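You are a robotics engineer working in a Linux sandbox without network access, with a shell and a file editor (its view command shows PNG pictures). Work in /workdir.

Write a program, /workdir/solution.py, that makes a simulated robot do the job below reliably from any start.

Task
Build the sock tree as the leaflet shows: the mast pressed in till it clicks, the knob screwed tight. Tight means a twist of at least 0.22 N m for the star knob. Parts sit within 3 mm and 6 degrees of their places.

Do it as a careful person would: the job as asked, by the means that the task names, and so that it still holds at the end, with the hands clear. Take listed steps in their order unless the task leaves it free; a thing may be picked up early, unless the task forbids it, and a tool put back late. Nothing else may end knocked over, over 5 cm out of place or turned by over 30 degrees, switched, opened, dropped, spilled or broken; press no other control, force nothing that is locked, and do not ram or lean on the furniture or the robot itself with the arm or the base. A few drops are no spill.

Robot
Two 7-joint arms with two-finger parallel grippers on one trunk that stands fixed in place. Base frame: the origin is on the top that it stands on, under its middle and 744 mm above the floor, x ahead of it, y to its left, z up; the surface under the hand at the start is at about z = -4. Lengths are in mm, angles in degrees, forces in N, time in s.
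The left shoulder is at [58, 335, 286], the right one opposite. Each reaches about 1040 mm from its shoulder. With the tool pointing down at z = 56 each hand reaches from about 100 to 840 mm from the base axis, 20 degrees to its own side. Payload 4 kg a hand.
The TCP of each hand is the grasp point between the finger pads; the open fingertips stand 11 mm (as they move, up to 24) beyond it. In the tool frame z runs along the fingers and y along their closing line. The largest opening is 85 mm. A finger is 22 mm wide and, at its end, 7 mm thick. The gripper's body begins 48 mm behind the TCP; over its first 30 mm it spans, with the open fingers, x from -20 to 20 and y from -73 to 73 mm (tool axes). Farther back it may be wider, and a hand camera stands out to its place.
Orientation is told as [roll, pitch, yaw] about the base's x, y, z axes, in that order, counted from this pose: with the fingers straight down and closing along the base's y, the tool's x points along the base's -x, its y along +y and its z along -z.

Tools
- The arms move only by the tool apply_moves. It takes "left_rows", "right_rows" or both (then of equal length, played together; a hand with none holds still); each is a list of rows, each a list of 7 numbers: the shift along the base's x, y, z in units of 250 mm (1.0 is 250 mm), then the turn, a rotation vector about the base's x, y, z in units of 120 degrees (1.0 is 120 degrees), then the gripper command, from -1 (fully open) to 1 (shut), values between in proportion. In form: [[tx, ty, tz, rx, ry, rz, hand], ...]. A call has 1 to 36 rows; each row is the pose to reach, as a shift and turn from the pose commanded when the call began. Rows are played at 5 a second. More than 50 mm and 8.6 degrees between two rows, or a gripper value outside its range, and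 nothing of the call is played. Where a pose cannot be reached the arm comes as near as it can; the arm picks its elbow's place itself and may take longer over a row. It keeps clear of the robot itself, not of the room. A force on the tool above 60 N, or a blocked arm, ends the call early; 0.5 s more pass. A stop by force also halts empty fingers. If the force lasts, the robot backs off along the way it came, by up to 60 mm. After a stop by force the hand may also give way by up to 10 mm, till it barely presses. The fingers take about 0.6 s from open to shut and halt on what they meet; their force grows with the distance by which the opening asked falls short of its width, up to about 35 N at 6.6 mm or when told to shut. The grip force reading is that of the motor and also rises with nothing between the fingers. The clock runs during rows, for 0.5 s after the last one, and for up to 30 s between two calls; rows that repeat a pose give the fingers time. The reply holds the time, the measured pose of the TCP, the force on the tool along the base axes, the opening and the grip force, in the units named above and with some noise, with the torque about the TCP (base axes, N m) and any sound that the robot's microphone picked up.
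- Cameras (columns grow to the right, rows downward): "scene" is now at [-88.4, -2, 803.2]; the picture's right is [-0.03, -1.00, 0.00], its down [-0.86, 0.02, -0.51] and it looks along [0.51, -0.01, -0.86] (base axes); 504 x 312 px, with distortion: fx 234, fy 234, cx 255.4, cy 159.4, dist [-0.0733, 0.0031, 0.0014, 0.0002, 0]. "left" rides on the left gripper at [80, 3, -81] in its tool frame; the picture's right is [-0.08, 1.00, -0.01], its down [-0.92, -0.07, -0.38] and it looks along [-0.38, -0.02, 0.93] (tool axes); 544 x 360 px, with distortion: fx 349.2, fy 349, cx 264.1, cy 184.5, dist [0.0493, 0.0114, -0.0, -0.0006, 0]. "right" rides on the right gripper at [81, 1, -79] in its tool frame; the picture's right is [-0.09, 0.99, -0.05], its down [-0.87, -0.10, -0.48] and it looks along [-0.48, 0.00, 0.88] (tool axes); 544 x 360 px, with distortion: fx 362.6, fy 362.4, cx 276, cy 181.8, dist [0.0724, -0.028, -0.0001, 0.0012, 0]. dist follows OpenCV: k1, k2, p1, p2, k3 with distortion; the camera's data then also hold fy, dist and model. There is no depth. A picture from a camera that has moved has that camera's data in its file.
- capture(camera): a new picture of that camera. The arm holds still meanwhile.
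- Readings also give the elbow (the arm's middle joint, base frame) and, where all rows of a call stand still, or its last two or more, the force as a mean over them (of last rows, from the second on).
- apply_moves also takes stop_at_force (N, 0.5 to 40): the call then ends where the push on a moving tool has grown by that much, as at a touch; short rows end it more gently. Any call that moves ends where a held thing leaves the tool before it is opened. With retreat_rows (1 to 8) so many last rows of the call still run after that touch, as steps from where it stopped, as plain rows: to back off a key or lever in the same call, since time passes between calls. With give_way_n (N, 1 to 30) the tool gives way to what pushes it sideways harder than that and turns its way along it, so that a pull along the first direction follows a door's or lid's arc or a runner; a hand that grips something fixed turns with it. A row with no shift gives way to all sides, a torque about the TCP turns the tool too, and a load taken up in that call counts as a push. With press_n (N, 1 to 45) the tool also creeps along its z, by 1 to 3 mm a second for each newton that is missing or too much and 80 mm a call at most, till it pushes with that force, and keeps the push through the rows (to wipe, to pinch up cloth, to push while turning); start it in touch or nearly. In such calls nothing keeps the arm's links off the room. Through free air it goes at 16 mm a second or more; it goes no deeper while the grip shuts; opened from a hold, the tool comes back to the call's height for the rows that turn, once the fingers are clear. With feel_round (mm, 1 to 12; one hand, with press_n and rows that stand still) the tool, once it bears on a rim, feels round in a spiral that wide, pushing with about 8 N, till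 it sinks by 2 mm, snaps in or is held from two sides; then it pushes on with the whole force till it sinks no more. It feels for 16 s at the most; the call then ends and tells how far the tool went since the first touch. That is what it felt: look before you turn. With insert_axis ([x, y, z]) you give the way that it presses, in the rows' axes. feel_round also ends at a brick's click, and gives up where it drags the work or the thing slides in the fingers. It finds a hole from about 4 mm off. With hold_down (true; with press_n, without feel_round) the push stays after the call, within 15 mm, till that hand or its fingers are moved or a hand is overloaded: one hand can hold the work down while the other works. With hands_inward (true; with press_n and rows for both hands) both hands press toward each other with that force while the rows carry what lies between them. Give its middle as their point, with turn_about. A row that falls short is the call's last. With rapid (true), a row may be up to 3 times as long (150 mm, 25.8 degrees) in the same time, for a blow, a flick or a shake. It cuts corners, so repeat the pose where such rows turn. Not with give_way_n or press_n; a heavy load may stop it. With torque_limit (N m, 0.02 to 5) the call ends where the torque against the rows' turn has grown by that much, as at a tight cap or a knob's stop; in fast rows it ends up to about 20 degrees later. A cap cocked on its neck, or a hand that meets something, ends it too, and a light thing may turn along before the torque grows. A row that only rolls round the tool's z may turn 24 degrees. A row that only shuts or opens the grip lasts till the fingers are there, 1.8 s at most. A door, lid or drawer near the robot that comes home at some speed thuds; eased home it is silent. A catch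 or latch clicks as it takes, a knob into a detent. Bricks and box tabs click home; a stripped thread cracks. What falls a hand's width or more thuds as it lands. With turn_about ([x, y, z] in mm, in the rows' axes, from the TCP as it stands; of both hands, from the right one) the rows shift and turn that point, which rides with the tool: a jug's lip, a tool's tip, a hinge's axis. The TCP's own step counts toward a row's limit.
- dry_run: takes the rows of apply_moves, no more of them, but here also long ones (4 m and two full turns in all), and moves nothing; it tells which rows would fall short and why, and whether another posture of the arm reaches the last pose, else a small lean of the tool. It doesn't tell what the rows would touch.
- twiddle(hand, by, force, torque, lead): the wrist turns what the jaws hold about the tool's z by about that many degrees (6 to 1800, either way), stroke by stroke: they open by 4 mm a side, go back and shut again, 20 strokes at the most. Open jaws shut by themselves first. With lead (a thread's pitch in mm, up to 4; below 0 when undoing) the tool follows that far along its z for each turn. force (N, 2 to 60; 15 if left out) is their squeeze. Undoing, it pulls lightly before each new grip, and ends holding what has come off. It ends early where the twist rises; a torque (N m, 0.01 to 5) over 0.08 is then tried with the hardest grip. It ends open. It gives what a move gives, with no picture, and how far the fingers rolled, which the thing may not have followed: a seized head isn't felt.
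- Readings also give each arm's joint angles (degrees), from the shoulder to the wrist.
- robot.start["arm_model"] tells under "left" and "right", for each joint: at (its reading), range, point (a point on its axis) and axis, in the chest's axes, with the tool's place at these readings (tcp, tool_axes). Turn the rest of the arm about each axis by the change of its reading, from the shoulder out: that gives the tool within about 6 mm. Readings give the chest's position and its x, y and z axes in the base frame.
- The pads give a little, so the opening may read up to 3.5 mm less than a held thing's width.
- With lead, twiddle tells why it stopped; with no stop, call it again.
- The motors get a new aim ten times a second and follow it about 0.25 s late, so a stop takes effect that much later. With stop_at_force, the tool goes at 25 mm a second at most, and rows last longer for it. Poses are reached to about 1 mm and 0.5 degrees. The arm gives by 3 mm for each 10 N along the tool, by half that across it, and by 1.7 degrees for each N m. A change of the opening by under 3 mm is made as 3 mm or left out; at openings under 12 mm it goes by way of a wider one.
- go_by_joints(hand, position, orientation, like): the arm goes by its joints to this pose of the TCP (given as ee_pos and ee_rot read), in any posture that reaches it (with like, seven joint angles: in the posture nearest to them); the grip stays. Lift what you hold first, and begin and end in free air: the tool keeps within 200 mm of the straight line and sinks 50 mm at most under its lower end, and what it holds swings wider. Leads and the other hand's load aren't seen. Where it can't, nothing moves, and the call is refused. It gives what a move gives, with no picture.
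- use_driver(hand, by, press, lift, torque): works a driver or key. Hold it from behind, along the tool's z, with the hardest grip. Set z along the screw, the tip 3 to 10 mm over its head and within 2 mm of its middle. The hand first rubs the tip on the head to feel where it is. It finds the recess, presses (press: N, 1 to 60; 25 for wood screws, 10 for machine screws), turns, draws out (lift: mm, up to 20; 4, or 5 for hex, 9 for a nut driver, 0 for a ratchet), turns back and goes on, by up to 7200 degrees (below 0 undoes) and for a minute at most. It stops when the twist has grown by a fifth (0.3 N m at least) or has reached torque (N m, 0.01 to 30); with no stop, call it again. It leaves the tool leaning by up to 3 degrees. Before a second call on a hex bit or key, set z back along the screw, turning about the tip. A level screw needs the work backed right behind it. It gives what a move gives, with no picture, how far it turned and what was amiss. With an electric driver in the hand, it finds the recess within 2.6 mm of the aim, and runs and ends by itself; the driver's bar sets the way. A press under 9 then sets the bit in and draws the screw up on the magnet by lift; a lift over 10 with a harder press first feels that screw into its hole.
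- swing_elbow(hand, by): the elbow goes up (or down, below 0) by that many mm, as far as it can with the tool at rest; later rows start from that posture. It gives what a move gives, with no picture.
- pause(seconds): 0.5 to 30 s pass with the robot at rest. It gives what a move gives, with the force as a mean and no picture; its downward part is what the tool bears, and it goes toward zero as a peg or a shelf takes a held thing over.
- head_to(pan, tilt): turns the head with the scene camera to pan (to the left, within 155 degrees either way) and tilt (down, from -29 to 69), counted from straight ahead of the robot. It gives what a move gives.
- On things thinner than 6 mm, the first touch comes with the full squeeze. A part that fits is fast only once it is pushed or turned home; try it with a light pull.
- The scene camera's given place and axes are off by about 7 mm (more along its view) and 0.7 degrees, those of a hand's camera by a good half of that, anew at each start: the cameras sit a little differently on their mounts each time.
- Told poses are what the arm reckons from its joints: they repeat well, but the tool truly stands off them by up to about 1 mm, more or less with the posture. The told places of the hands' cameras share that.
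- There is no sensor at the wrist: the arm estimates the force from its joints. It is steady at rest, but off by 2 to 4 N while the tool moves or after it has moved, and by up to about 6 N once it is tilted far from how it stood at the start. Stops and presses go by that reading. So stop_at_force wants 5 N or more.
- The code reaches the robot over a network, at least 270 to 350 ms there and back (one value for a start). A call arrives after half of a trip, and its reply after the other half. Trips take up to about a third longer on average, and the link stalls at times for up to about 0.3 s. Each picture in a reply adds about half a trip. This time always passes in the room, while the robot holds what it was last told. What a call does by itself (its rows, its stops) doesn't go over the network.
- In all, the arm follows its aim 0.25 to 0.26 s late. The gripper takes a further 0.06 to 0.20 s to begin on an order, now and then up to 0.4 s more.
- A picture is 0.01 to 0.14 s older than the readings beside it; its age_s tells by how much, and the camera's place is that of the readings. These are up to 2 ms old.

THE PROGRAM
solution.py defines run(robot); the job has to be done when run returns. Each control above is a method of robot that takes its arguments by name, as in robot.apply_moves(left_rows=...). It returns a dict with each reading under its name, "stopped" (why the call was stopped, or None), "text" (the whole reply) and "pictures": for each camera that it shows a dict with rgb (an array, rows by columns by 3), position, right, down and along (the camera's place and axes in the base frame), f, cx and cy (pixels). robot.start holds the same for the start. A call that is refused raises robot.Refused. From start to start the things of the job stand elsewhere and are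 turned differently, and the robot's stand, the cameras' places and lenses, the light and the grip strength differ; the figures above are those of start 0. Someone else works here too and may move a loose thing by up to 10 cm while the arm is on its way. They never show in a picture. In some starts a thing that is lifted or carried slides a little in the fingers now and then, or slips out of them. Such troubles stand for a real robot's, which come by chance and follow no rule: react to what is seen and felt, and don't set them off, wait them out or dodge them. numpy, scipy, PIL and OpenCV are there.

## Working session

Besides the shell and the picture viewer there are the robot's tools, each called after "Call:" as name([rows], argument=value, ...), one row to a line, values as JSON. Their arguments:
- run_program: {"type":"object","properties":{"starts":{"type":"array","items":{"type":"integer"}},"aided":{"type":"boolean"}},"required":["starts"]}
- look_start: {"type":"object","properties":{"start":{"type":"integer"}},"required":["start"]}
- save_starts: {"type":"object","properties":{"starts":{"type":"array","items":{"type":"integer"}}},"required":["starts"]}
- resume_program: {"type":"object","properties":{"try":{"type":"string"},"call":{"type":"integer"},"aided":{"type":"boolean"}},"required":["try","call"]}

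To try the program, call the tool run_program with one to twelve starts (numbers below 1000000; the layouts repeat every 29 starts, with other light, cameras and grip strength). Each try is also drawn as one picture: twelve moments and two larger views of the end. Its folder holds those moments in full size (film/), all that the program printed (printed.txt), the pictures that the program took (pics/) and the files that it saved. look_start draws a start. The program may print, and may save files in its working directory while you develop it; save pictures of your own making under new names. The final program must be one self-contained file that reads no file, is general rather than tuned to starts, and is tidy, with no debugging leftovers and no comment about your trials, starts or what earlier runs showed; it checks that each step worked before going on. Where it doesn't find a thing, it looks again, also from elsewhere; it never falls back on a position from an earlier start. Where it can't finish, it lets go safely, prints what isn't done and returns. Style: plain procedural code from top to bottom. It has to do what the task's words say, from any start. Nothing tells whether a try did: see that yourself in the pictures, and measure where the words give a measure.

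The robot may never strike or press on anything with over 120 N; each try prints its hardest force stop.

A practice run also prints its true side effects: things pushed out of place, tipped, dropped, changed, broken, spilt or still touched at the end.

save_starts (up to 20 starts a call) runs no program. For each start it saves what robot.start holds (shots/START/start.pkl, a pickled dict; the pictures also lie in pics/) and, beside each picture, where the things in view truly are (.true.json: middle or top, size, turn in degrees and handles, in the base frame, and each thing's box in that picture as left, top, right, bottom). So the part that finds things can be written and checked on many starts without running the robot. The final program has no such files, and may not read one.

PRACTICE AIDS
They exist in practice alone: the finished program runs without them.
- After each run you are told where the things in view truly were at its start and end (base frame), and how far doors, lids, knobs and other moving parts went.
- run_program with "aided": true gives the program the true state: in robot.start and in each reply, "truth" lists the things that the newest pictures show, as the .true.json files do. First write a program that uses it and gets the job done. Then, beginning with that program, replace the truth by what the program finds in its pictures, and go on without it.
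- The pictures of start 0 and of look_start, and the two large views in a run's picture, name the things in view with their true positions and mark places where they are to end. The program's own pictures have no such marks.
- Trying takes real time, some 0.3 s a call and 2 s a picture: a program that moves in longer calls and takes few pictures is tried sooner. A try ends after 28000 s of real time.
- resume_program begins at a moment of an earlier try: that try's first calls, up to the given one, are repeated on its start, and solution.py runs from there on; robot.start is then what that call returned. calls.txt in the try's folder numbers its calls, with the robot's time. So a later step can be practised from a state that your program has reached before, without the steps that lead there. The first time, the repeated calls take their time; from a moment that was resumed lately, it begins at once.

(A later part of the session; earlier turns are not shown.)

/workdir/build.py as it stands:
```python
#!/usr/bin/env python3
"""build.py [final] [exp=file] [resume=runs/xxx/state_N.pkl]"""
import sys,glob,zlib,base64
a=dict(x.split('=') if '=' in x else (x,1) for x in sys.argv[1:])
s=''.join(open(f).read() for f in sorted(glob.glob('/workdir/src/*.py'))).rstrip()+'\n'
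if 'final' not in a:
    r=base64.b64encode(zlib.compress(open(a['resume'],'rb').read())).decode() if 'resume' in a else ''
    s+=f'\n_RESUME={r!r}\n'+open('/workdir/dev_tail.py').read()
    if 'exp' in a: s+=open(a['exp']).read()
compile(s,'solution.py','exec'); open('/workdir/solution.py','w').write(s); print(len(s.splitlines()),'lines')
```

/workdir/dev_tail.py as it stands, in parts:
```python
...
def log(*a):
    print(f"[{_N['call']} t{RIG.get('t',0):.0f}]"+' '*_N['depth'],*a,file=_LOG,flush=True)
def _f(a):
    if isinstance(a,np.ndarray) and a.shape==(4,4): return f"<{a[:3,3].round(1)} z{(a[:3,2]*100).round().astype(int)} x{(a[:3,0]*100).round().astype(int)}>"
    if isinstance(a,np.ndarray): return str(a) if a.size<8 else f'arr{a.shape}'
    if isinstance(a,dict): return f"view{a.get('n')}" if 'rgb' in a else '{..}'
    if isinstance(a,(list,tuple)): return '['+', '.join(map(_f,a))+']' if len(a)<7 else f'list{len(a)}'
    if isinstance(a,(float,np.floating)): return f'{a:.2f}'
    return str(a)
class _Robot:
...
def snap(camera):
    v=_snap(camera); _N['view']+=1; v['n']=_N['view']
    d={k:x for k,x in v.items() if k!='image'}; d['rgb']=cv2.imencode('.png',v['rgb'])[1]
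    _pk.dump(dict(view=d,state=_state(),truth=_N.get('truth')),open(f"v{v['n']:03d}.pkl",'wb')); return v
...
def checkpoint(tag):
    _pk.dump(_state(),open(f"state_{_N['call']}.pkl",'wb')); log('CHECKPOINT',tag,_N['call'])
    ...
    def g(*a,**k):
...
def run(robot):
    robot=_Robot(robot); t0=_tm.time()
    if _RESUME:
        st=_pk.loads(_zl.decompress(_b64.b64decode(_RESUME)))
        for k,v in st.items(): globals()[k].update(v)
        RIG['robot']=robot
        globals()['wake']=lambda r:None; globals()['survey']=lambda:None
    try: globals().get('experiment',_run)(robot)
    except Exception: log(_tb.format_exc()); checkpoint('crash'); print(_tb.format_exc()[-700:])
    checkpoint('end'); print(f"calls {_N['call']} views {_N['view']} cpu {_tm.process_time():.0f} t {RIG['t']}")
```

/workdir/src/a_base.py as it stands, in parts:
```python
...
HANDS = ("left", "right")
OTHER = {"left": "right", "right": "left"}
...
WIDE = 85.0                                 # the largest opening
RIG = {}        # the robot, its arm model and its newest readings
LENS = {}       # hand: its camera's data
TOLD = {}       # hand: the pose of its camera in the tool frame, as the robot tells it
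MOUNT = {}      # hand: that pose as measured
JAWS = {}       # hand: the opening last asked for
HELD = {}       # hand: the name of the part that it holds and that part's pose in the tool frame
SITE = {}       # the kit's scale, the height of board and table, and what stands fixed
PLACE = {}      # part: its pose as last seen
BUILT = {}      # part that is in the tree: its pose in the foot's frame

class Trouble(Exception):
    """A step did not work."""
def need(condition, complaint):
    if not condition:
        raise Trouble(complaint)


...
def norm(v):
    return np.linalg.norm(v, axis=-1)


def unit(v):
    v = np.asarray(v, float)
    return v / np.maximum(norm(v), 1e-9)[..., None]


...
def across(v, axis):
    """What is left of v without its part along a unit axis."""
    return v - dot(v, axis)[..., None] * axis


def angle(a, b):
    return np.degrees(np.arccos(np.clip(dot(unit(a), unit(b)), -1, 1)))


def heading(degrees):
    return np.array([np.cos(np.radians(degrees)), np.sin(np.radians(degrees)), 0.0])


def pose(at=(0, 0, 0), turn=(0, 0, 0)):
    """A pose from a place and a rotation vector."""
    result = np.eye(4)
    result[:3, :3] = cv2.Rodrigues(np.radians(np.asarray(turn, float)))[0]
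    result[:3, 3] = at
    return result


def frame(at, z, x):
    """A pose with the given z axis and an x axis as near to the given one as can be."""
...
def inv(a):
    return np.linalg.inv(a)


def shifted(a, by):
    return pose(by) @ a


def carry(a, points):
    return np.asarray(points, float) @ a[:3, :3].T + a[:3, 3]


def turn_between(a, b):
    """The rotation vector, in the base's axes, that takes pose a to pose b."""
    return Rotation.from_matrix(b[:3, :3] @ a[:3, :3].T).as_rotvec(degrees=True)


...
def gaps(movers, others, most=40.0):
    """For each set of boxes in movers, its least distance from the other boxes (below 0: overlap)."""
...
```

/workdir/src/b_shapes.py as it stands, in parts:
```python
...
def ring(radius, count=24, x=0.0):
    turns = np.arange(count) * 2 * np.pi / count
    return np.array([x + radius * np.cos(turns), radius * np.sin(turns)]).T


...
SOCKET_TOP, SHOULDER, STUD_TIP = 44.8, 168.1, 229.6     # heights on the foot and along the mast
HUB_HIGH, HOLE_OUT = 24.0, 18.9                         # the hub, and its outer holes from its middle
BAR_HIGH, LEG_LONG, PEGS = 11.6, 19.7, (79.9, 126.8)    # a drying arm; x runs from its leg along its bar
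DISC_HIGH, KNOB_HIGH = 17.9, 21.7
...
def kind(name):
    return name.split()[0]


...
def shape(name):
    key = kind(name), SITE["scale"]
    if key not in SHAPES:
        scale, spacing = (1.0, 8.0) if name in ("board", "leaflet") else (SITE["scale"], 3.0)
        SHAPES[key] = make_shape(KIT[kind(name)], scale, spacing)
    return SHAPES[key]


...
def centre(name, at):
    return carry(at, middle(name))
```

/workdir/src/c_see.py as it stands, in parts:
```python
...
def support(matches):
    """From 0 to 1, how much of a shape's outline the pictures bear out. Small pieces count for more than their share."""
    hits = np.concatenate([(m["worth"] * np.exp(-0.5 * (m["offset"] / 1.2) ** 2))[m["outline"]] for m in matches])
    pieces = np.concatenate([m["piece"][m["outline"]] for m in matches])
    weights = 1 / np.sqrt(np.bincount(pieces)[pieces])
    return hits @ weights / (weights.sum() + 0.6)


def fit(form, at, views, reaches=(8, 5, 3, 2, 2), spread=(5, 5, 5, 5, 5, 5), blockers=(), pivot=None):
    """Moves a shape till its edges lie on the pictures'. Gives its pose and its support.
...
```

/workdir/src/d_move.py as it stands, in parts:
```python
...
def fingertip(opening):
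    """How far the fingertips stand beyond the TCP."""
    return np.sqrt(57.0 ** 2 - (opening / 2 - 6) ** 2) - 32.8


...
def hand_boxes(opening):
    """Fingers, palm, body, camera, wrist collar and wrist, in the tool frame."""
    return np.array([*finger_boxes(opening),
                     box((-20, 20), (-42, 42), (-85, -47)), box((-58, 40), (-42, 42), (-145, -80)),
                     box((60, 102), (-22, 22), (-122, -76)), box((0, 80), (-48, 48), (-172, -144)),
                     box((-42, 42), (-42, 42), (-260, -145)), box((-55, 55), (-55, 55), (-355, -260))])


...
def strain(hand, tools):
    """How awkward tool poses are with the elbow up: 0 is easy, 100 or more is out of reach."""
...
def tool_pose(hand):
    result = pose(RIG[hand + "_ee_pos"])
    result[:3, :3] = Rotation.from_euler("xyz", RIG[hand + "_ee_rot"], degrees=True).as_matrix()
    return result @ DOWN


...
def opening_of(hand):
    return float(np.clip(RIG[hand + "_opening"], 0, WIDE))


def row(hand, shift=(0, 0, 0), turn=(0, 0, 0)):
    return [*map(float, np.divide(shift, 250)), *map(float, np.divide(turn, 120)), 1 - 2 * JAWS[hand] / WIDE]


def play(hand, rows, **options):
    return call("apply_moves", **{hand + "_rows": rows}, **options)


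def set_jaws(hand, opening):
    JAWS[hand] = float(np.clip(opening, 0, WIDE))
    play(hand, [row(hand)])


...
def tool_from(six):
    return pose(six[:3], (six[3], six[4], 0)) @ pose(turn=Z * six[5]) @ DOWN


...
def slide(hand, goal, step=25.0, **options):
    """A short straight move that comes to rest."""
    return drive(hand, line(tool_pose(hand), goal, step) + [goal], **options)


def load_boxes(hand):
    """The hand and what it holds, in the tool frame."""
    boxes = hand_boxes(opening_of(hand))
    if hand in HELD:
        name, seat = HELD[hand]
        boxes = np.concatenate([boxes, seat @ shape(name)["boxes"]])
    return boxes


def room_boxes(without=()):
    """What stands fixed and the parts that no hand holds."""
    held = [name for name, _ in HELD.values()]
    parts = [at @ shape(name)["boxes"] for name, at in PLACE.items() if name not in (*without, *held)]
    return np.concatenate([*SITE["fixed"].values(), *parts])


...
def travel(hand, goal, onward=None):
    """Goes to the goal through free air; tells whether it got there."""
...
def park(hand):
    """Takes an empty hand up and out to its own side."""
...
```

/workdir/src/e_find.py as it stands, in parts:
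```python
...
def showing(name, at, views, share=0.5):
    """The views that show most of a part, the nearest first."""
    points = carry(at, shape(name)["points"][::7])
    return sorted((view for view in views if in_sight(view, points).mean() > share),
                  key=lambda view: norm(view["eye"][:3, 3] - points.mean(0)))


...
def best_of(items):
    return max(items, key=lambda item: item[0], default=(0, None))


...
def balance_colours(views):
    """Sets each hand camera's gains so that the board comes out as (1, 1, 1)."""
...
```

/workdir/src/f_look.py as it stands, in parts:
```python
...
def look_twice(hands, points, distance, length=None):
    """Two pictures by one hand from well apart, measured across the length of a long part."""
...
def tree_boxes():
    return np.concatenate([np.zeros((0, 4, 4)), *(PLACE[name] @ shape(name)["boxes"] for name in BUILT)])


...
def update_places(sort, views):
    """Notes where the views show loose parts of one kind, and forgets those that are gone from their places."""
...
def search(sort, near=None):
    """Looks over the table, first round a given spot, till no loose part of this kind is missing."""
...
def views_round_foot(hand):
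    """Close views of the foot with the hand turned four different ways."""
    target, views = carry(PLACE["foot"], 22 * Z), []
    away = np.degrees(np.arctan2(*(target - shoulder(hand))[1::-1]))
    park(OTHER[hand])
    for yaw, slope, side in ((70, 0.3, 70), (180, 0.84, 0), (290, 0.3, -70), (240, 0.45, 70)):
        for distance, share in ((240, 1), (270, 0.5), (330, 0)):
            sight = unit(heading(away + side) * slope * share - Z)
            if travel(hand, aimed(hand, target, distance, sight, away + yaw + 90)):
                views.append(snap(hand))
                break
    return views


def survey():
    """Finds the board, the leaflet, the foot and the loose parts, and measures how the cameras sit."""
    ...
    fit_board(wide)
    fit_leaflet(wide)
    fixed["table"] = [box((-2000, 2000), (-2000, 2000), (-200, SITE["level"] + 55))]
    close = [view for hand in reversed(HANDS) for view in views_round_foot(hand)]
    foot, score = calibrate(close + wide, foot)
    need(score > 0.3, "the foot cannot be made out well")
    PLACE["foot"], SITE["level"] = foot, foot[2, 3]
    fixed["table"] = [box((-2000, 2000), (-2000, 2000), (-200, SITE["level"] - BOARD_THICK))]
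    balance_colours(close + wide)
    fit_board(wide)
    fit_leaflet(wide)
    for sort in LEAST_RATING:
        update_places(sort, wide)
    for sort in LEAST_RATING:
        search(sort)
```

Call:
run_program(starts=[0,7,24,13], aided=true)

```text
start 0: the program ran to its end; ended at 161 s after 56 calls; force stops 0; side effects: none; picture: runs/010_start0/film.png
truly, at the start (base frame, mm): square hub middle [191.0, 72.0, 17.0], turned 134.0 degrees; drying arm middle [778.0, -155.0, 14.0], turned -8.0 degrees; drying arm middle [672.0, -101.0, 29.0], turned -119.0 degrees; drying arm middle [586.0, -52.0, 11.0], turned 58.0 degrees; drying arm middle [612.0, -83.0, 29.0], turned 50.0 degrees; clamp disc middle [109.0, 105.0, 14.0], turned -104.0 degrees; wooden mast middle [324.0, 105.0, 23.0], turned -126.0 degrees; star knob middle [256.0, 240.0, 16.0], turned -41.0 degrees; sock tree leaflet middle [249.0, -208.0, 129.0], turned 140.0 degrees; sock tree foot middle [445.0, -7.0, 27.0], turned 147.0 degrees; sock tree board middle [460.0, 17.0, 11.0], turned 147.0 degrees
truly, at the end (base frame, mm): square hub middle [191.0, 72.0, 17.0], turned 134.0 degrees; drying arm middle [778.0, -155.0, 14.0], turned -8.0 degrees; drying arm middle [672.0, -101.0, 29.0], turned -119.0 degrees; drying arm middle [586.0, -52.0, 11.0], turned 58.0 degrees; drying arm middle [612.0, -83.0, 29.0], turned 50.0 degrees; clamp disc middle [109.0, 105.0, 14.0], turned -104.0 degrees; wooden mast middle [324.0, 105.0, 23.0], turned -126.0 degrees; star knob middle [256.0, 240.0, 16.0], turned -41.0 degrees; sock tree foot middle [445.0, -7.0, 27.0], turned 147.0 degrees; sock tree board middle [460.0, 17.0, 11.0], turned 147.0 degrees; sock tree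 leaflet middle [249.0, -208.0, 129.0], turned 140.0 degrees; empty can middle [805.0, -707.0, 154.0], turned -113.0 degrees; empty can middle [763.0, -769.0, 154.0], turned -153.0 degrees
foot 1, mast 1, hub 1, arm 1 0, arm 2 1, arm 3 1, arm 4 1, disc 2, knob 1 scale 149.5 [149.0]
calls 56 views 17 cpu 80 t 160.6

start 7: the program ran to its end; ended at 158 s after 56 calls; force stops 0; side effects: none; picture: runs/010_start7/film.png
truly, at the start (base frame, mm): square hub middle [765.0, -190.0, 12.0], turned 7.0 degrees; drying arm middle [174.0, -180.0, 6.0], turned 7.0 degrees; drying arm middle [267.0, -331.0, 6.0], turned 95.0 degrees; drying arm middle [357.0, -253.0, 6.0], turned 170.0 degrees; drying arm middle [329.0, -343.0, 3.0], turned 89.0 degrees; clamp disc middle [777.0, 7.0, 9.0], turned -142.0 degrees; wooden mast middle [659.0, -110.0, 18.0], turned 97.0 degrees; star knob middle [678.0, 57.0, 8.0], turned -165.0 degrees; sock tree leaflet middle [528.0, 162.0, 124.0], turned 4.0 degrees; sock tree foot middle [500.0, -120.0, 23.0], turned 7.0 degrees; sock tree board middle [503.0, -149.0, 6.0], turned 7.0 degrees
truly, at the end (base frame, mm): drying arm middle [174.0, -180.0, 6.0], turned 7.0 degrees; drying arm middle [267.0, -331.0, 6.0], turned 95.0 degrees; drying arm middle [357.0, -253.0, 6.0], turned 170.0 degrees; drying arm middle [329.0, -343.0, 3.0], turned 89.0 degrees; clamp disc middle [777.0, 7.0, 9.0], turned -142.0 degrees; wooden mast middle [659.0, -110.0, 18.0], turned 97.0 degrees; star knob middle [678.0, 57.0, 8.0], turned -165.0 degrees; sock tree foot middle [500.0, -120.0, 23.0], turned 7.0 degrees; sock tree board middle [503.0, -149.0, 6.0], turned 7.0 degrees; sock tree leaflet middle [528.0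, 162.0, 124.0], turned 4.0 degrees
foot 1, mast 0, hub 2, arm 1 1, arm 2 0, arm 3 1, arm 4 1, disc 2, knob 1 scale 158.4 [158.0]
calls 56 views 17 cpu 70 t 157.8

start 24: the program ran to its end; ended at 156 s after 55 calls; force stops 0; side effects: none; picture: runs/010_start24/film.png
truly, at the start (base frame, mm): square hub middle [68.0, 84.0, 11.0], turned 133.0 degrees; drying arm middle [733.0, -9.0, 2.0], turned -124.0 degrees; drying arm middle [606.0, -124.0, 23.0], turned -127.0 degrees; drying arm middle [526.0, 11.0, 5.0], turned 84.0 degrees; drying arm middle [577.0, 7.0, 13.0], turned 72.0 degrees; clamp disc middle [104.0, 202.0, 9.0], turned -20.0 degrees; wooden mast middle [259.0, 132.0, 17.0], turned -131.0 degrees; star knob middle [178.0, 180.0, 11.0], turned 21.0 degrees; sock tree leaflet middle [238.0, -211.0, 123.0], turned 142.0 degrees; sock tree foot middle [375.0, 12.0, 23.0], turned 143.0 degrees; sock tree board middle [392.0, 34.0, 5.0], turned 143.0 degrees
truly, at the end (base frame, mm): square hub middle [68.0, 84.0, 11.0], turned 133.0 degrees; drying arm middle [606.0, -124.0, 23.0], turned -127.0 degrees; drying arm middle [526.0, 11.0, 5.0], turned 84.0 degrees; drying arm middle [577.0, 7.0, 13.0], turned 72.0 degrees; clamp disc middle [104.0, 202.0, 9.0], turned -20.0 degrees; wooden mast middle [259.0, 132.0, 17.0], turned -131.0 degrees; star knob middle [178.0, 180.0, 11.0], turned 21.0 degrees; sock tree foot middle [375.0, 12.0, 23.0], turned 143.0 degrees; sock tree board middle [392.0, 34.0, 5.0], turned 143.0 degrees; sock tree leaflet middle [238.0, -211.0, 123.0], turned 142.0 degrees; empty can middle [688.0, -710.0, 148.0], turned -117.0 degrees; new apple sauce jar middle [747.0, -648.0, 143.0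], turned -137.0 degrees; empty can middle [643.0, -770.0, 148.0], turned -157.0 degrees; canning lid middle [872.0, -588.0, 194.0], turned -159.0 degrees
foot 1, mast 1, hub 2, arm 1 1, arm 2 1, arm 3 3, arm 4 3, disc 3, knob 3 scale 157.8 [158.0]
calls 55 views 17 cpu 78 t 155.5

start 13: the program ran to its end; ended at 181 s after 71 calls; force stops 0; side effects: none; picture: runs/010_start13/film.png
truly, at the start (base frame, mm): square hub middle [608.0, 178.0, 18.0], turned 163.0 degrees; drying arm middle [667.0, -367.0, 13.0], turned 75.0 degrees; drying arm middle [701.0, -129.0, 13.0], turned 80.0 degrees; drying arm middle [593.0, -268.0, 20.0], turned 79.0 degrees; drying arm middle [741.0, -134.0, 7.0], turned 92.0 degrees; clamp disc middle [446.0, 167.0, 16.0], turned -98.0 degrees; wooden mast middle [584.0, 103.0, 24.0], turned 176.0 degrees; star knob middle [534.0, 187.0, 18.0], turned 161.0 degrees; sock tree leaflet middle [301.0, -139.0, 131.0], turned 85.0 degrees; sock tree foot middle [553.0, -59.0, 29.0], turned 89.0 degrees; sock tree board middle [581.0, -60.0, 13.0], turned 89.0 degrees
truly, at the end (base frame, mm): square hub middle [608.0, 178.0, 18.0], turned 163.0 degrees; drying arm middle [667.0, -367.0, 13.0], turned 75.0 degrees; drying arm middle [701.0, -129.0, 13.0], turned 80.0 degrees; drying arm middle [593.0, -268.0, 20.0], turned 79.0 degrees; drying arm middle [741.0, -134.0, 7.0], turned 92.0 degrees; clamp disc middle [446.0, 167.0, 16.0], turned -98.0 degrees; wooden mast middle [584.0, 103.0, 24.0], turned 176.0 degrees; star knob middle [534.0, 187.0, 18.0], turned 161.0 degrees; sock tree foot middle [553.0, -59.0, 29.0], turned 89.0 degrees; sock tree board middle [581.0, -60.0, 13.0], turned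 89.0 degrees; sock tree leaflet middle [301.0, -139.0, 131.0], turned 85.0 degrees; jar sealer head middle [595.0, -846.0, 292.0], slid to 0.3 (shut 0.0, open 37.0); new plum jam jar middle [343.0, -802.0, 152.0], turned -152.0 degrees; jar sealer pump middle [475.0, -874.0, 260.0], slid to -0.0 (shut 0.0, open 42.0); jar sealer middle [548.0, -854.0, 233.0], turned 179.0 degrees; empty can middle [151.0, -735.0, 160.0], turned -171.0 degrees
truly, parts that move: jar sealer head slides from 0 (shut) to 37 (open) mm: 0.3 at the start, 0.3 to 0.3 on the way, 0.3 at the end; jar sealer pump slides from 0 (shut) to 42 (open) mm: -0 at the start, -0 to -0 on the way, -0 at the end
foot 1, mast 2, hub 1, arm 1 1, arm 2 1, arm 3 1, disc 1, knob 2, arm 4 5 scale 143.9 [143.0]
calls 71 views 24 cpu 87 t 180.5
```

```bash
cd /workdir && ls runs/010_start0 | head -40 | tr '\n' ' '; grep -h "small" runs/010_start0/log.txt runs/010_start7/log.txt; grep -h "FAILED\|REFUSED\|swing" runs/010_*/log.txt | cut -c1-220; grep -h "calibrate\|leaflet" runs/010_*/log.txt | sed 's/(.*->/ /' | cut -c1-200; du -sh runs/010_start0; df -h . | tail -1
```

```text
calls.txt film film.png log.txt pics printed.txt solution.py state_0.pkl state_23.pkl state_33.pkl state_37.pkl state_39.pkl state_56.pkl v001.pkl v002.pkl v003.pkl v004.pkl v005.pkl v006.pkl v007.pkl v008.pkl v009.pkl v010.pkl v011.pkl v012.pkl v013.pkl v014.pkl v015.pkl v016.pkl v017.pkl [42 t143] small (0, 0, 0) [-0.29, -0.21, 0.5] [0.14, 0.04, -0.2] [-0.29, -0.21, 0.4]
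[44 t146] small (0.3, 0, 0) [0.51, -0.11, 0.5] [-0.31, 0.06, 0.3] [0.41, -0.11, 0.4]
[46 t148] small (0.6, 0, 0) [0.11, 0.59, -0.7] [0.14, 0.04, 0.3] [0.21, 0.69, -0.6]
[48 t150] small (0.6, 0.5, 0) [0.01, 0.19, 0.3] [0.14, 0.04, -0.2] [-0.09, 0.29, 0.1]
[50 t153] small (0, 0.5, 0) [-0.29, -0.81, 0.1] [-0.15, -0.26, -0.2] [-0.29, -0.71, 0.0]
[52 t156] small (0, 0, -5) [0.31, -0.21, 0.2] [-0.04, 0.14, 0.1] [0.31, -0.11, 0.3]
[54 t158] small (0, 0, -25) [-0.09, 0.29, -0.2] [-0.09, 0.05, 0.1] [-0.09, 0.39, 0.0]
[56 t161] small (0, 0, -25) [-0.09, 0.39, -0.1] [-0.09, 0.05, 0.1] [-0.19, 0.39, -0.1]
[42 t140] small (0, 0, 0) [0.07, 0.53, 0.6] [-0.17, 0.1, -0.2] [-0.03, 0.53, 0.5]
[44 t142] small (0.3, 0, 0) [-0.63, -0.57, -0.3] [0.27, 0.07, -0.2] [-0.63, -0.47, -0.1]
[46 t145] small (0.6, 0, 0) [0.27, 0.83, -0.7] [-0.1, -0.17, 0.2] [0.37, 0.73, -0.6]
[48 t147] small (0.6, 0.5, 0) [0.27, 0.13, 0.5] [-0.15, -0.26, 0.2] [0.17, 0.13, 0.4]
[50 t150] small (0, 0.5, 0) [-0.03, -0.07, 0.5] [0.37, 0.25, -0.3] [-0.03, -0.07, 0.6]
[52 t153] small (0, 0, -5) [0.07, -0.57, -0.7] [-0.05, -0.09, 0.2] [0.17, -0.57, -0.8]
[54 t155] small (0, 0, -25) [-0.73, 0.13, 0.0] [0.04, -0.14, 0.2] [-0.83, 0.13, 0.2]
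[56 t158] small (0, 0, -25) [0.17, 0.23, 0.0] [0.03, 0.45, -0.3] [0.17, 0.33, 0.0]
[23 t60]  TRAVEL FAILED travel(right, <[353.9 -83.5 107.1] z[ 65  62 -43] x[27 34 90]>) [  42.9   33.1   -3.8   88.    12.4   59.8 -117. ] None
[23 t60]  TRAVEL FAILED travel(right, <[366.5 -72.9 166.2] z[ 53  51 -68] x[46 50 73]>) [  42.9   33.1   -3.8   88.    12.4   59.8 -117. ] None
[33 t84]  > swing_elbow {'hand': 'left', 'by': 200} STOP: None {'left hand out of reach, approached as far as the arm can': 'row 1'} ([449.2, -1.4, 177.5], 'F', [-0.8, -0.1, -1.2], 'M', [0.03, -0.04, 0.06], 'w', 85.2)
[33 t88]  TRAVEL FAILED travel(left, <[345.8  75.5 104.2] z[ 64 -56 -53] x[ 44 -29  85]>) [ 27.3  35.6 -19.8  83.8  10.7  62.6  98.2] None
[33 t88]  TRAVEL FAILED travel(left, <[357.8  64.9 166.4] z[ 50 -43 -75] x[ 61 -44  65]>) [ 27.3  35.6 -19.8  83.8  10.7  62.6  98.2] None
[37 t101]  TRAVEL FAILED travel(left, <[350.4 -51.4 136.3] z[ 61  29 -74] x[68 29 67]>) [  59.3   36.5   27.9   82.9  -16.2   65.6 -101.9] None
[23 t56]  TRAVEL FAILED travel(right, <[ 442.2 -123.    93.4] z[ 79  37 -48] x[43 21 87]>) [  33.9   43.9    6.    67.6   -1.2   72.9 -111.6] None
[23 t56]  TRAVEL FAILED travel(right, <[ 456.3 -115.3  155.2] z[ 63  28 -72] x[64 33 69]>) [  33.9   43.9    6.    67.6   -1.2   72.9 -111.6] None
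[32 t79]  TRAVEL FAILED travel(left, <[456.3  27.9  93.3] z[ 71 -46 -54] x[ 44 -31  84]>) [ 24.1  52.5 -31.5  56.1  23.6  72.4  96.8] None
[23 t60]  TRAVEL FAILED travel(right, <[292.7 -79.5  88. ] z[ 58  68 -45] x[28 35 89]>) [  48.1   30.6   -6.6   96.6   12.1   55.1 -121.8] None
[23 t60]  TRAVEL FAILED travel(right, <[303.4 -67.8 147.2] z[ 47  55 -70] x[45 53 72]>) [  48.1   30.6   -6.6   96.6   12.1   55.1 -121.8] None
[32 t85]  TRAVEL FAILED travel(left, <[290.7  93.1  90.2] z[ 58 -69 -43] x[ 28 -33  90]>) [ 25.7  35.  -26.2  93.3  10.2  60.6 104.1] None
[32 t85]  TRAVEL FAILED travel(left, <[302.   81.4 148.3] z[ 46 -57 -68] x[ 45 -51  73]>) [ 25.7  35.  -26.2  93.3  10.2  60.6 104.1] None
[36 t97]  TRAVEL FAILED travel(left, <[285.5 -19.3 118.7] z[ 72  18 -67] x[66 10 74]>) [  66.3   28.7   21.4  102.1   -2.5   50.1 -108. ] None
[23 t62]  TRAVEL FAILED travel(right, <[ 392.8 -174.2  111.1] z[ 78  43 -46] x[38 27 89]>) [ 46.8  32.   26.2  91.5  -8.   58.6 -99.8] None
[23 t62]  TRAVEL FAILED travel(right, <[ 408.1 -166.9  171. ] z[ 62  35 -70] x[59 37 71]>) [ 46.8  32.   26.2  91.5  -8.   58.6 -99.8] None
[32 t86]  TRAVEL FAILED travel(left, <[410.1 -33.1 110.9] z[ 62 -62 -48] x[ 35 -33  88]>) [ 35.9  51.6 -17.9  51.5   9.4  79.1 105.1] None
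[37 t99]  > swing_elbow {'hand': 'left', 'by': 200} STOP: None {'left hand out of reach, approached as far as the arm can': 'row 1'} ([502.7, -123.9, 180.8], 'F', [0.6, 0.4, -1.2], 'M', [-0.08, -0.01, -0.07], 'w', 85.2)
[37 t101]  TRAVEL FAILED travel(left, <[ 409.1 -157.2  141.8] z[ 67  25 -70] x[68 17 71]>) [  55.6   53.6   23.1   46.8  -14.4   84.  -104.9] None
[21 t44]  fit_leaflet  0.49 6s
[39 t107]  calibrate  [<[444.4  -6.7   4.8] z[  0   0 100] x[55 84  0]>, 0.69] 
[39 t107]  fit_leaflet  0.54 6s
[21 t40]  fit_leaflet  0.44 6s
[38 t91]  calibrate  [<[553.9 -59.5   7.3] z[  0   0 100] x[100  -2   0]>, 0.63] 
[38 t91]  fit_leaflet  0.71 6s
[21 t44]  fit_leaflet  0.50 7s
[38 t101]  calibrate  [<[374.6  12.2  -1.1] z[  0   0 100] x[60 80  0]>, 0.66] 
[38 t101]  fit_leaflet  0.73 6s
[21 t42]  fit_leaflet  0.58 6s
[39 t104]  calibrate  [<[ 499.4 -120.5   -0.9] z[  0   0 100] x[99 12  0]>, 0.70] 
[39 t104]  fit_leaflet  0.68 6s
15M	runs/010_start0
/dev/vda        252G  4.2G   77G   6% /
```

```bash
cd /workdir && python3 - <<'EOF'
p='src/f_look.py'; s=open(p).read()
a=s.index("    for yaw, slope, side in ((70"); b=s.index("    return views\n\n\ndef survey")
s=s[:a]+'''    for yaw, lean, side in ((70, 30, 70), (180, 30, 0), (290, 30, -70), (240, 5, 180)):
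        for distance, share in ((240, 1), (270, 0.5), (330, 0)):
            tool = tool_from([0, 0, 0, *heading(away + side - 90)[:2] * lean * share, away + yaw])
            if travel(hand, shifted(tool, target - carry(tool @ MOUNT[hand] @ pose(turn=X * 4), distance * Z))):
                views.append(snap(hand))
                break
'''+s[b:]
s=s.replace('''    return np.concatenate([np.zeros((0, 4, 4)), *(PLACE[name] @ shape(name)["boxes"] for name in BUILT)])''','''    return np.concatenate([np.zeros((0, 4, 4)), *(PLACE[name] @ shape(name)["boxes"] for name in BUILT)])''')
s=s.replace('''    balance_colours(close + wide)
''','''    BUILT.append("foot")
    balance_colours(close + wide)
''')
open(p,'w').write(s)
p='src/a_base.py'; s=open(p).read()
s=s.replace("BUILT = {}      # part that is in the tree: its pose in the foot's frame","BUILT = []      # the parts that are in the tree")
s=s.replace("HELD = {}       # hand: the name of the part that it holds and that part's pose in the tool frame","HELD = {}       # hand: the name of the part that it holds, its width and its seat (its pose in the tool frame)")
open(p,'w').write(s)
for p in ('src/d_move.py','src/f_look.py'):
    s=open(p).read()
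    s=s.replace("[name for name, _ in HELD.values()]",'[hold["name"] for hold in HELD.values()]')
    s=s.replace('''        name, seat = HELD[hand]
        boxes = np.concatenate([boxes, seat @ shape(name)["boxes"]])''','''        boxes = np.concatenate([boxes, HELD[hand]["seat"] @ shape(HELD[hand]["name"])["boxes"]])''')
    open(p,'w').write(s)
s=open('dev_tail.py').read()
s=s.replace("for k,v in st.items(): globals()[k].update(v)","for k,v in st.items(): (globals()[k].extend if k=='BUILT' else globals()[k].update)(v)")
open('dev_tail.py','w').write(s)
EOF
cat > src/g_hand.py <<'EOF'
# ---------------------------------------------------------------- gripping

# Where a part can be held: the spot between the pads, the closing lines, the width there,
# how far the fingertips may go past the spot, and how much worse that hold is than the best.
HOLDS = {
    "mast": [(Z * z, ring(1, 4), 19.8, (13, 8), abs(z - 95) / 60) for z in (70, 95, 115)],
    "hub": [(Z * 15, ring(1, 4), 57.5, (9, 5), 0)],
    "arm": [(np.array([x, 0, 5.8]), [Y, -Y, Z, -Z], 11.6, (12, 4), 0) for x in (24, 43, 58, 103)],
    "disc": [(Z * 13, ring(1, 12), 23.0, (5, 2), 0), (Z * 3.5, ring(1, 12), 52.8, (2,), 2)],
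    "knob": [(Z * 13, ring(1, 12)[1::2], 29.8, (9, 5), 0)],
}
GRIPS = {}


def grips(name):
    """All grips on a part. Each has the tool's pose in the part's frame, and tells whether it serves to fit the part."""
    sort, scale = kind(name), SITE["scale"]
    if sort not in GRIPS:
        GRIPS[sort] = []
        for spot, closings, width, depths, cost in HOLDS[sort]:
            for closing, lean, depth in itertools.product(closings, range(-180, 180, 15), depths):
                closing = np.r_[closing, 0][:3]
                way = carry(pose(turn=-lean * closing), Y if closing[2] else -Z)
                tool = frame(spot * scale - way * (fingertip(width * scale) - depth * scale), way, np.cross(closing, way))
                fits = {"mast": 40 < lean < 80, "hub": abs(lean) < 35, "disc": abs(lean) < 35, "knob": lean == 0,
                        "arm": closing[1] > 0 and abs(lean) < 20 and 30 < spot[0] < 70}[sort]
                if sort in ("mast", "arm") and abs(way[2 if sort == "mast" else 0]) > 0.75:
                    continue
                if gaps((tool @ hand_boxes(width * scale + 8))[None], shape(name)["boxes"])[0] > 0.8:
                    GRIPS[sort].append(dict(tool=tool, width=width * scale, spot=spot * scale, fits=fits,
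                                            cost=cost + 0.4 * (depth < depths[0])))
    return GRIPS[sort]


def roominess(tools, load, others):
    """A cost for each tool pose: 0 with room all round, 100 where the load would touch something."""
    gap = gaps(tools[:, None] @ load, others, 10.0)
    return np.clip(1 - gap / 6, 0, 1) + 100.0 * (gap < 1)


def pick_options(name):
    """The ways to take a loose part where it lies: (cost, hand, grip, opening), the best first."""
    options, room = [], room_boxes([name])
    for grip in grips(name):
        tool = PLACE[name] @ grip["tool"]
        lean = angle(tool[:3, 2], -Z)
        if lean > 63:
            continue
        way_in = np.array([tool @ pose(-Z * back) for back in (0, 15, 30, 55)])
        tight, opening = min((roominess(way_in, hand_boxes(grip["width"] + spare), room).max() + cost, grip["width"] + spare)
                             for spare, cost in ((22, 0), (14, 0.3), (8, 0.8)))
        tight = max(tight, roominess(way_in[:1], hand_boxes(grip["width"]), room)[0])
        options += [(grip["cost"] + tight + lean / 45 + strain(hand, way_in).max(), hand, grip, opening) for hand in HANDS]
    return sorted((option for option in options if option[0] < 100), key=lambda option: option[0])


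def setting_costs(hand, name, seat, width, targets):
    """For each target pose of a part held in this seat, how awkward it is to set it there and let go."""
    tools = np.array(targets) @ inv(seat)
    above = np.array([shifted(tool, 60 * Z) for tool in tools])
    costs = np.maximum(strain(hand, tools), strain(hand, above))
    return costs + roominess(tools, hand_boxes(min(width + 12, WIDE)), room_boxes([name]))


def locate(name):
    """Gets a loose part's pose from two close pictures, and looks for it where it is gone."""
    sort, spot = kind(name), None
    for _ in range(5):
        if name not in PLACE:
            search(sort, spot)
        need(name in PLACE, f"the {sort} is not to be found")
        before, spot = PLACE[name], centre(name, PLACE[name])
        length = {"mast": before[:3, 2], "arm": before[:3, 0]}.get(sort)
        views = look_twice(HANDS, carry(before, shape(name)["points"][::15]), 265 if sort == "mast" else 215, length)
        update_places(sort, views)
        if name in PLACE and PLACE[name] is not before and len(showing(name, PLACE[name], views, 0.75)) == 2:
            return views
        if name in PLACE and PLACE[name] is before:
            del PLACE[name]
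    raise Trouble(f"the {sort} cannot be made out well")


def unmoved(name, view):
    """Whether a picture from just over a part shows it where it is thought to be."""
    at, score = fit(shape(name), PLACE[name], [view], (6, 4, 2), (0.5, 0.5, 0.1, 0.1, 0.1, 0.5))
    return score > 0.3 and norm(centre(name, at) - centre(name, PLACE[name])) < 3


def holding(hand):
    """Whether the hand still has its part; one that is gone is forgotten."""
    if hand in HELD and abs(opening_of(hand) + 1 - HELD[hand]["width"]) > 5:
        PLACE.pop(HELD.pop(hand)["name"], None)
    return hand in HELD


def back_off(hand, by=55):
    slide(hand, tool_pose(hand) @ pose(-Z * by), 12)


def grasp(hand, name, grip, tool):
    """Goes in from just behind a grip and shuts the fingers; tells whether they hold the part."""
    opening = JAWS[hand]
    if slide(hand, tool, 5, stop_at_force=9) or norm(tool_pose(hand)[:3, 3] - tool[:3, 3]) < 2:
        set_jaws(hand, 0)
        if abs(opening_of(hand) + 1 - grip["width"]) < 4:
            HELD[hand] = dict(name=name, seat=inv(grip["tool"]), width=grip["width"], spot=grip["spot"], fits=grip["fits"])
            return True
        set_jaws(hand, opening)
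    back_off(hand)
    return False


def pick(name, options):
    """Takes a loose part by the first of these options that an arm can get to; gives that hand."""
    for _, hand, grip, opening in options[:12]:
        tool = PLACE[name] @ grip["tool"]
        park(OTHER[hand])
        if abs(JAWS[hand] - opening) > 1:
            set_jaws(hand, opening)
        if travel(hand, tool @ pose(-55 * Z), tool):
            break
    else:
        raise Trouble(f"no hand gets at the {kind(name)}")
    need(unmoved(name, snap(hand)), f"the {kind(name)} has been moved")
    need(grasp(hand, name, grip, tool), f"the {kind(name)} did not come between the fingers")
    slide(hand, shifted(tool, 45 * Z), 9)
    need(holding(hand), f"the {kind(name)} slipped out")
    return hand


def see_held(hand, views):
    """Finds how the part sits in the fingers now, and gives the fit's support."""
    hold = HELD[hand]
    form, pivot = shape(hold["name"]), pose(carry(hold["seat"], hold["spot"]))
    here = tool_pose(hand)
    views = [dict(view, eye=here @ inv(view["tool"]) @ view["eye"], own=here @ inv(view["tool"]) @ view["own"]) for view in views]

    def tried(slip, spread):
        at, score = fit(form, here @ pivot @ slip @ inv(pivot) @ hold["seat"], views, (10, 6, 4, 3, 2), spread, pivot=here @ pivot)
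        return score, inv(here) @ at

    firm = tried(pose(), (0.15, 0.1, 0.1, 0.1, 0.4, 0.2))
    slips = [pose((x, 0, z), Y * turn) for x in (-7, 0, 7) for z in (-4, 0, 5) for turn in (-8, 0, 8)]
    slid = best_of(tried(slip, (3, 0.15, 2, 0.15, 4, 0.3)) for slip in slips)
    score, hold["seat"] = slid if slid[0] > firm[0] + 0.05 else firm
    return score


EOF
cat > src/h_build.py <<'EOF'
# ---------------------------------------------------------------- building the tree

SOCKET_FLOOR = 10.0


def seats(name):
    """The poses that a part may take in the tree, and how far above them it begins to go on."""
    scale, sort = SITE["scale"], kind(name)
    clamp = SHOULDER + HUB_HIGH + BAR_HIGH
    on, spot, step, entry = {
        "mast": ("foot", Z * SOCKET_FLOOR, 90, SOCKET_TOP - SOCKET_FLOOR),
        "hub": ("mast", Z * SHOULDER, 90, STUD_TIP - SHOULDER),
        "arm": ("hub", X * HOLE_OUT + Z * HUB_HIGH, 90, LEG_LONG),
        "disc": ("mast", Z * clamp, 30, STUD_TIP - clamp),
        "knob": ("mast", Z * (clamp + DISC_HIGH), 30, STUD_TIP - clamp - DISC_HIGH)}[sort]
    poses = [PLACE[on] @ pose(turn=Z * yaw) @ pose(spot * scale) for yaw in range(0, 360, step)]
    taken = [PLACE[other] for other in BUILT if kind(other) == sort and other != name]
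    return [at for at in poses if all(norm(at[:3, 3] - other[:3, 3]) > 10 for other in taken)], entry * scale


def solids_of(name, at):
    return [planes @ inv(at) for planes in shape(name)["solids"]]


def tree_shape(near):
    """The tree's edges round a spot, as one shape in the base frame."""
    pieces = []
    for number, name in enumerate(BUILT):
        form, at = shape(name), PLACE[name]
        piece = {key: form[key] @ at[:3, :3].T for key in ("tangents", "faces", "other faces", "outward")}
        piece.update(points=carry(at, form["points"]), piece=form["piece"] + 10 * number, colour=form["colour"])
        pieces.append({key: values[norm(piece["points"] - near) < 100] for key, values in piece.items()})
    whole = {key: np.concatenate([piece[key] for piece in pieces]) for key in pieces[0]}
    return dict(whole, solids=[planes for name in BUILT for planes in solids_of(name, PLACE[name])])


def see_tree(views, near, spread=(3, 3, 0.15, 0.01, 0.01, 1)):
    """Brings the tree's place in line with the views, and gives the fit's support."""
    change, score = fit(tree_shape(near), pose(), views, (10, 6, 4, 2, 2), spread, pivot=pose(near))
    if score > 0.25:
        PLACE.update({name: change @ PLACE[name] for name in BUILT})
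    return score


def with_load(view):
    """The view, with the part in its hand counted among what hides things from it."""
    hold = HELD[view["camera"]]
    return dict(view, own=np.concatenate([view["own"], view["tool"] @ hold["seat"] @ shape(hold["name"])["boxes"]]))


def align(hand):
    """Brings the held part just over its place in the tree, by pictures of both. Gives the tool's pose when it is home."""
    hold = HELD[hand]
    name = hold["name"]
    targets, entry = seats(name)
    costs = setting_costs(hand, name, hold["seat"], hold["width"], targets)
    costs += [norm(turn_between(tool_pose(hand) @ hold["seat"], target)) / 400 for target in targets]
    for k in np.argsort(costs)[:np.sum(costs < 100)]:
        over = shifted(targets[k] @ inv(hold["seat"]), (entry + 7) * Z)
        if travel(hand, shifted(over, 22 * Z - 40 * unit(across(over[:3, 0], Z))), shifted(over, 20 * Z)):
            break
        need(holding(hand), f"the {kind(name)} slipped out")
    else:
        raise Trouble(f"the {kind(name)} cannot be brought over the tree")
    views = []
    for height in (entry + 8, entry + 4):
        need(holding(hand), f"the {kind(name)} slipped out")
        views.append(snap(hand))
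        need(see_held(hand, views[-1:]) > 0.25, f"the {kind(name)} cannot be made out in the fingers")
        need(see_tree([with_load(view) for view in views], carry(targets[k], entry * Z)) > 0.25, "the tree is not in its place")
        home = seats(name)[0][k] @ inv(hold["seat"])
        slide(hand, shifted(home, height * Z), 8)
    return home


def wake(robot):
    RIG.update(robot.start, robot=robot)
    SITE.update(gain={}, scale=1.0, level=3.0, fixed={}, screens=np.zeros((0, 4, 4)))
    for hand in HANDS:
        LENS[hand], JAWS[hand] = robot.start["pictures"][hand], WIDE
        eye = frame(*(LENS[hand][key] for key in ("position", "along", "right")))
        TOLD[hand] = MOUNT[hand] = inv(tool_pose(hand)) @ eye
EOF
cat > tmp/e2.py <<'EOF'
def tr(n):
    return [(t['centre'],t['yaw'],t.get('tilt'),t['foot_top_z']) for t in _N['truth'] if n in t['name']]
def direct(name):
    locate(name); T=seats(name)[0]
    O=[(c+setting_costs(h,name,inv(g['tool']),g['width'],T).min(),h,g,o) for c,h,g,o in pick_options(name) if g['fits']]
    O=sorted([o for o in O if o[0]<100],key=lambda o:o[0]); log('options',len(O),[(round(o[0],1),o[1]) for o in O[:5]])
    return pick(name,O)
def experiment(robot):
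    wake(robot); survey(); checkpoint('surveyed')
    h=direct('mast'); log('w',opening_of(h),HELD[h]['width'],RIG[h+'_grip_force']); s0=HELD[h]['seat']; f0=PLACE['foot']
    home=align(h); log('seat change',_f(HELD[h]['seat']@inv(s0)),'foot',PLACE['foot'][:3,3]-f0[:3,3]); checkpoint('aligned')
    snap(h); log('truth',tr('mast'),centre('mast',tool_pose(h)@HELD[h]['seat']),tr('foot'))
    slide(h,shifted(home,-5*Z),1.5,stop_at_force=7); log('left to go',tool_pose(h)[:3,3]-home[:3,3]); snap(h); log(tr('mast'))
    checkpoint('down')
    for f in (15,30,45):
        r=play(h,[row(h)]*8,press_n=f,insert_axis=[0,0,-1]) if 0 else play(h,[row(h)]*3,press_n=f,feel_round=2,insert_axis=[0,0,-1])
        log('left to go',tool_pose(h)[:3,3]-home[:3,3]); snap(h); log(tr('mast'),tr('foot'))
    set_jaws(h,45); back_off(h); snap(h); log(tr('mast'),tr('foot'))
EOF
./build.py exp=tmp/e2.py
```

```text
1429 lines
```

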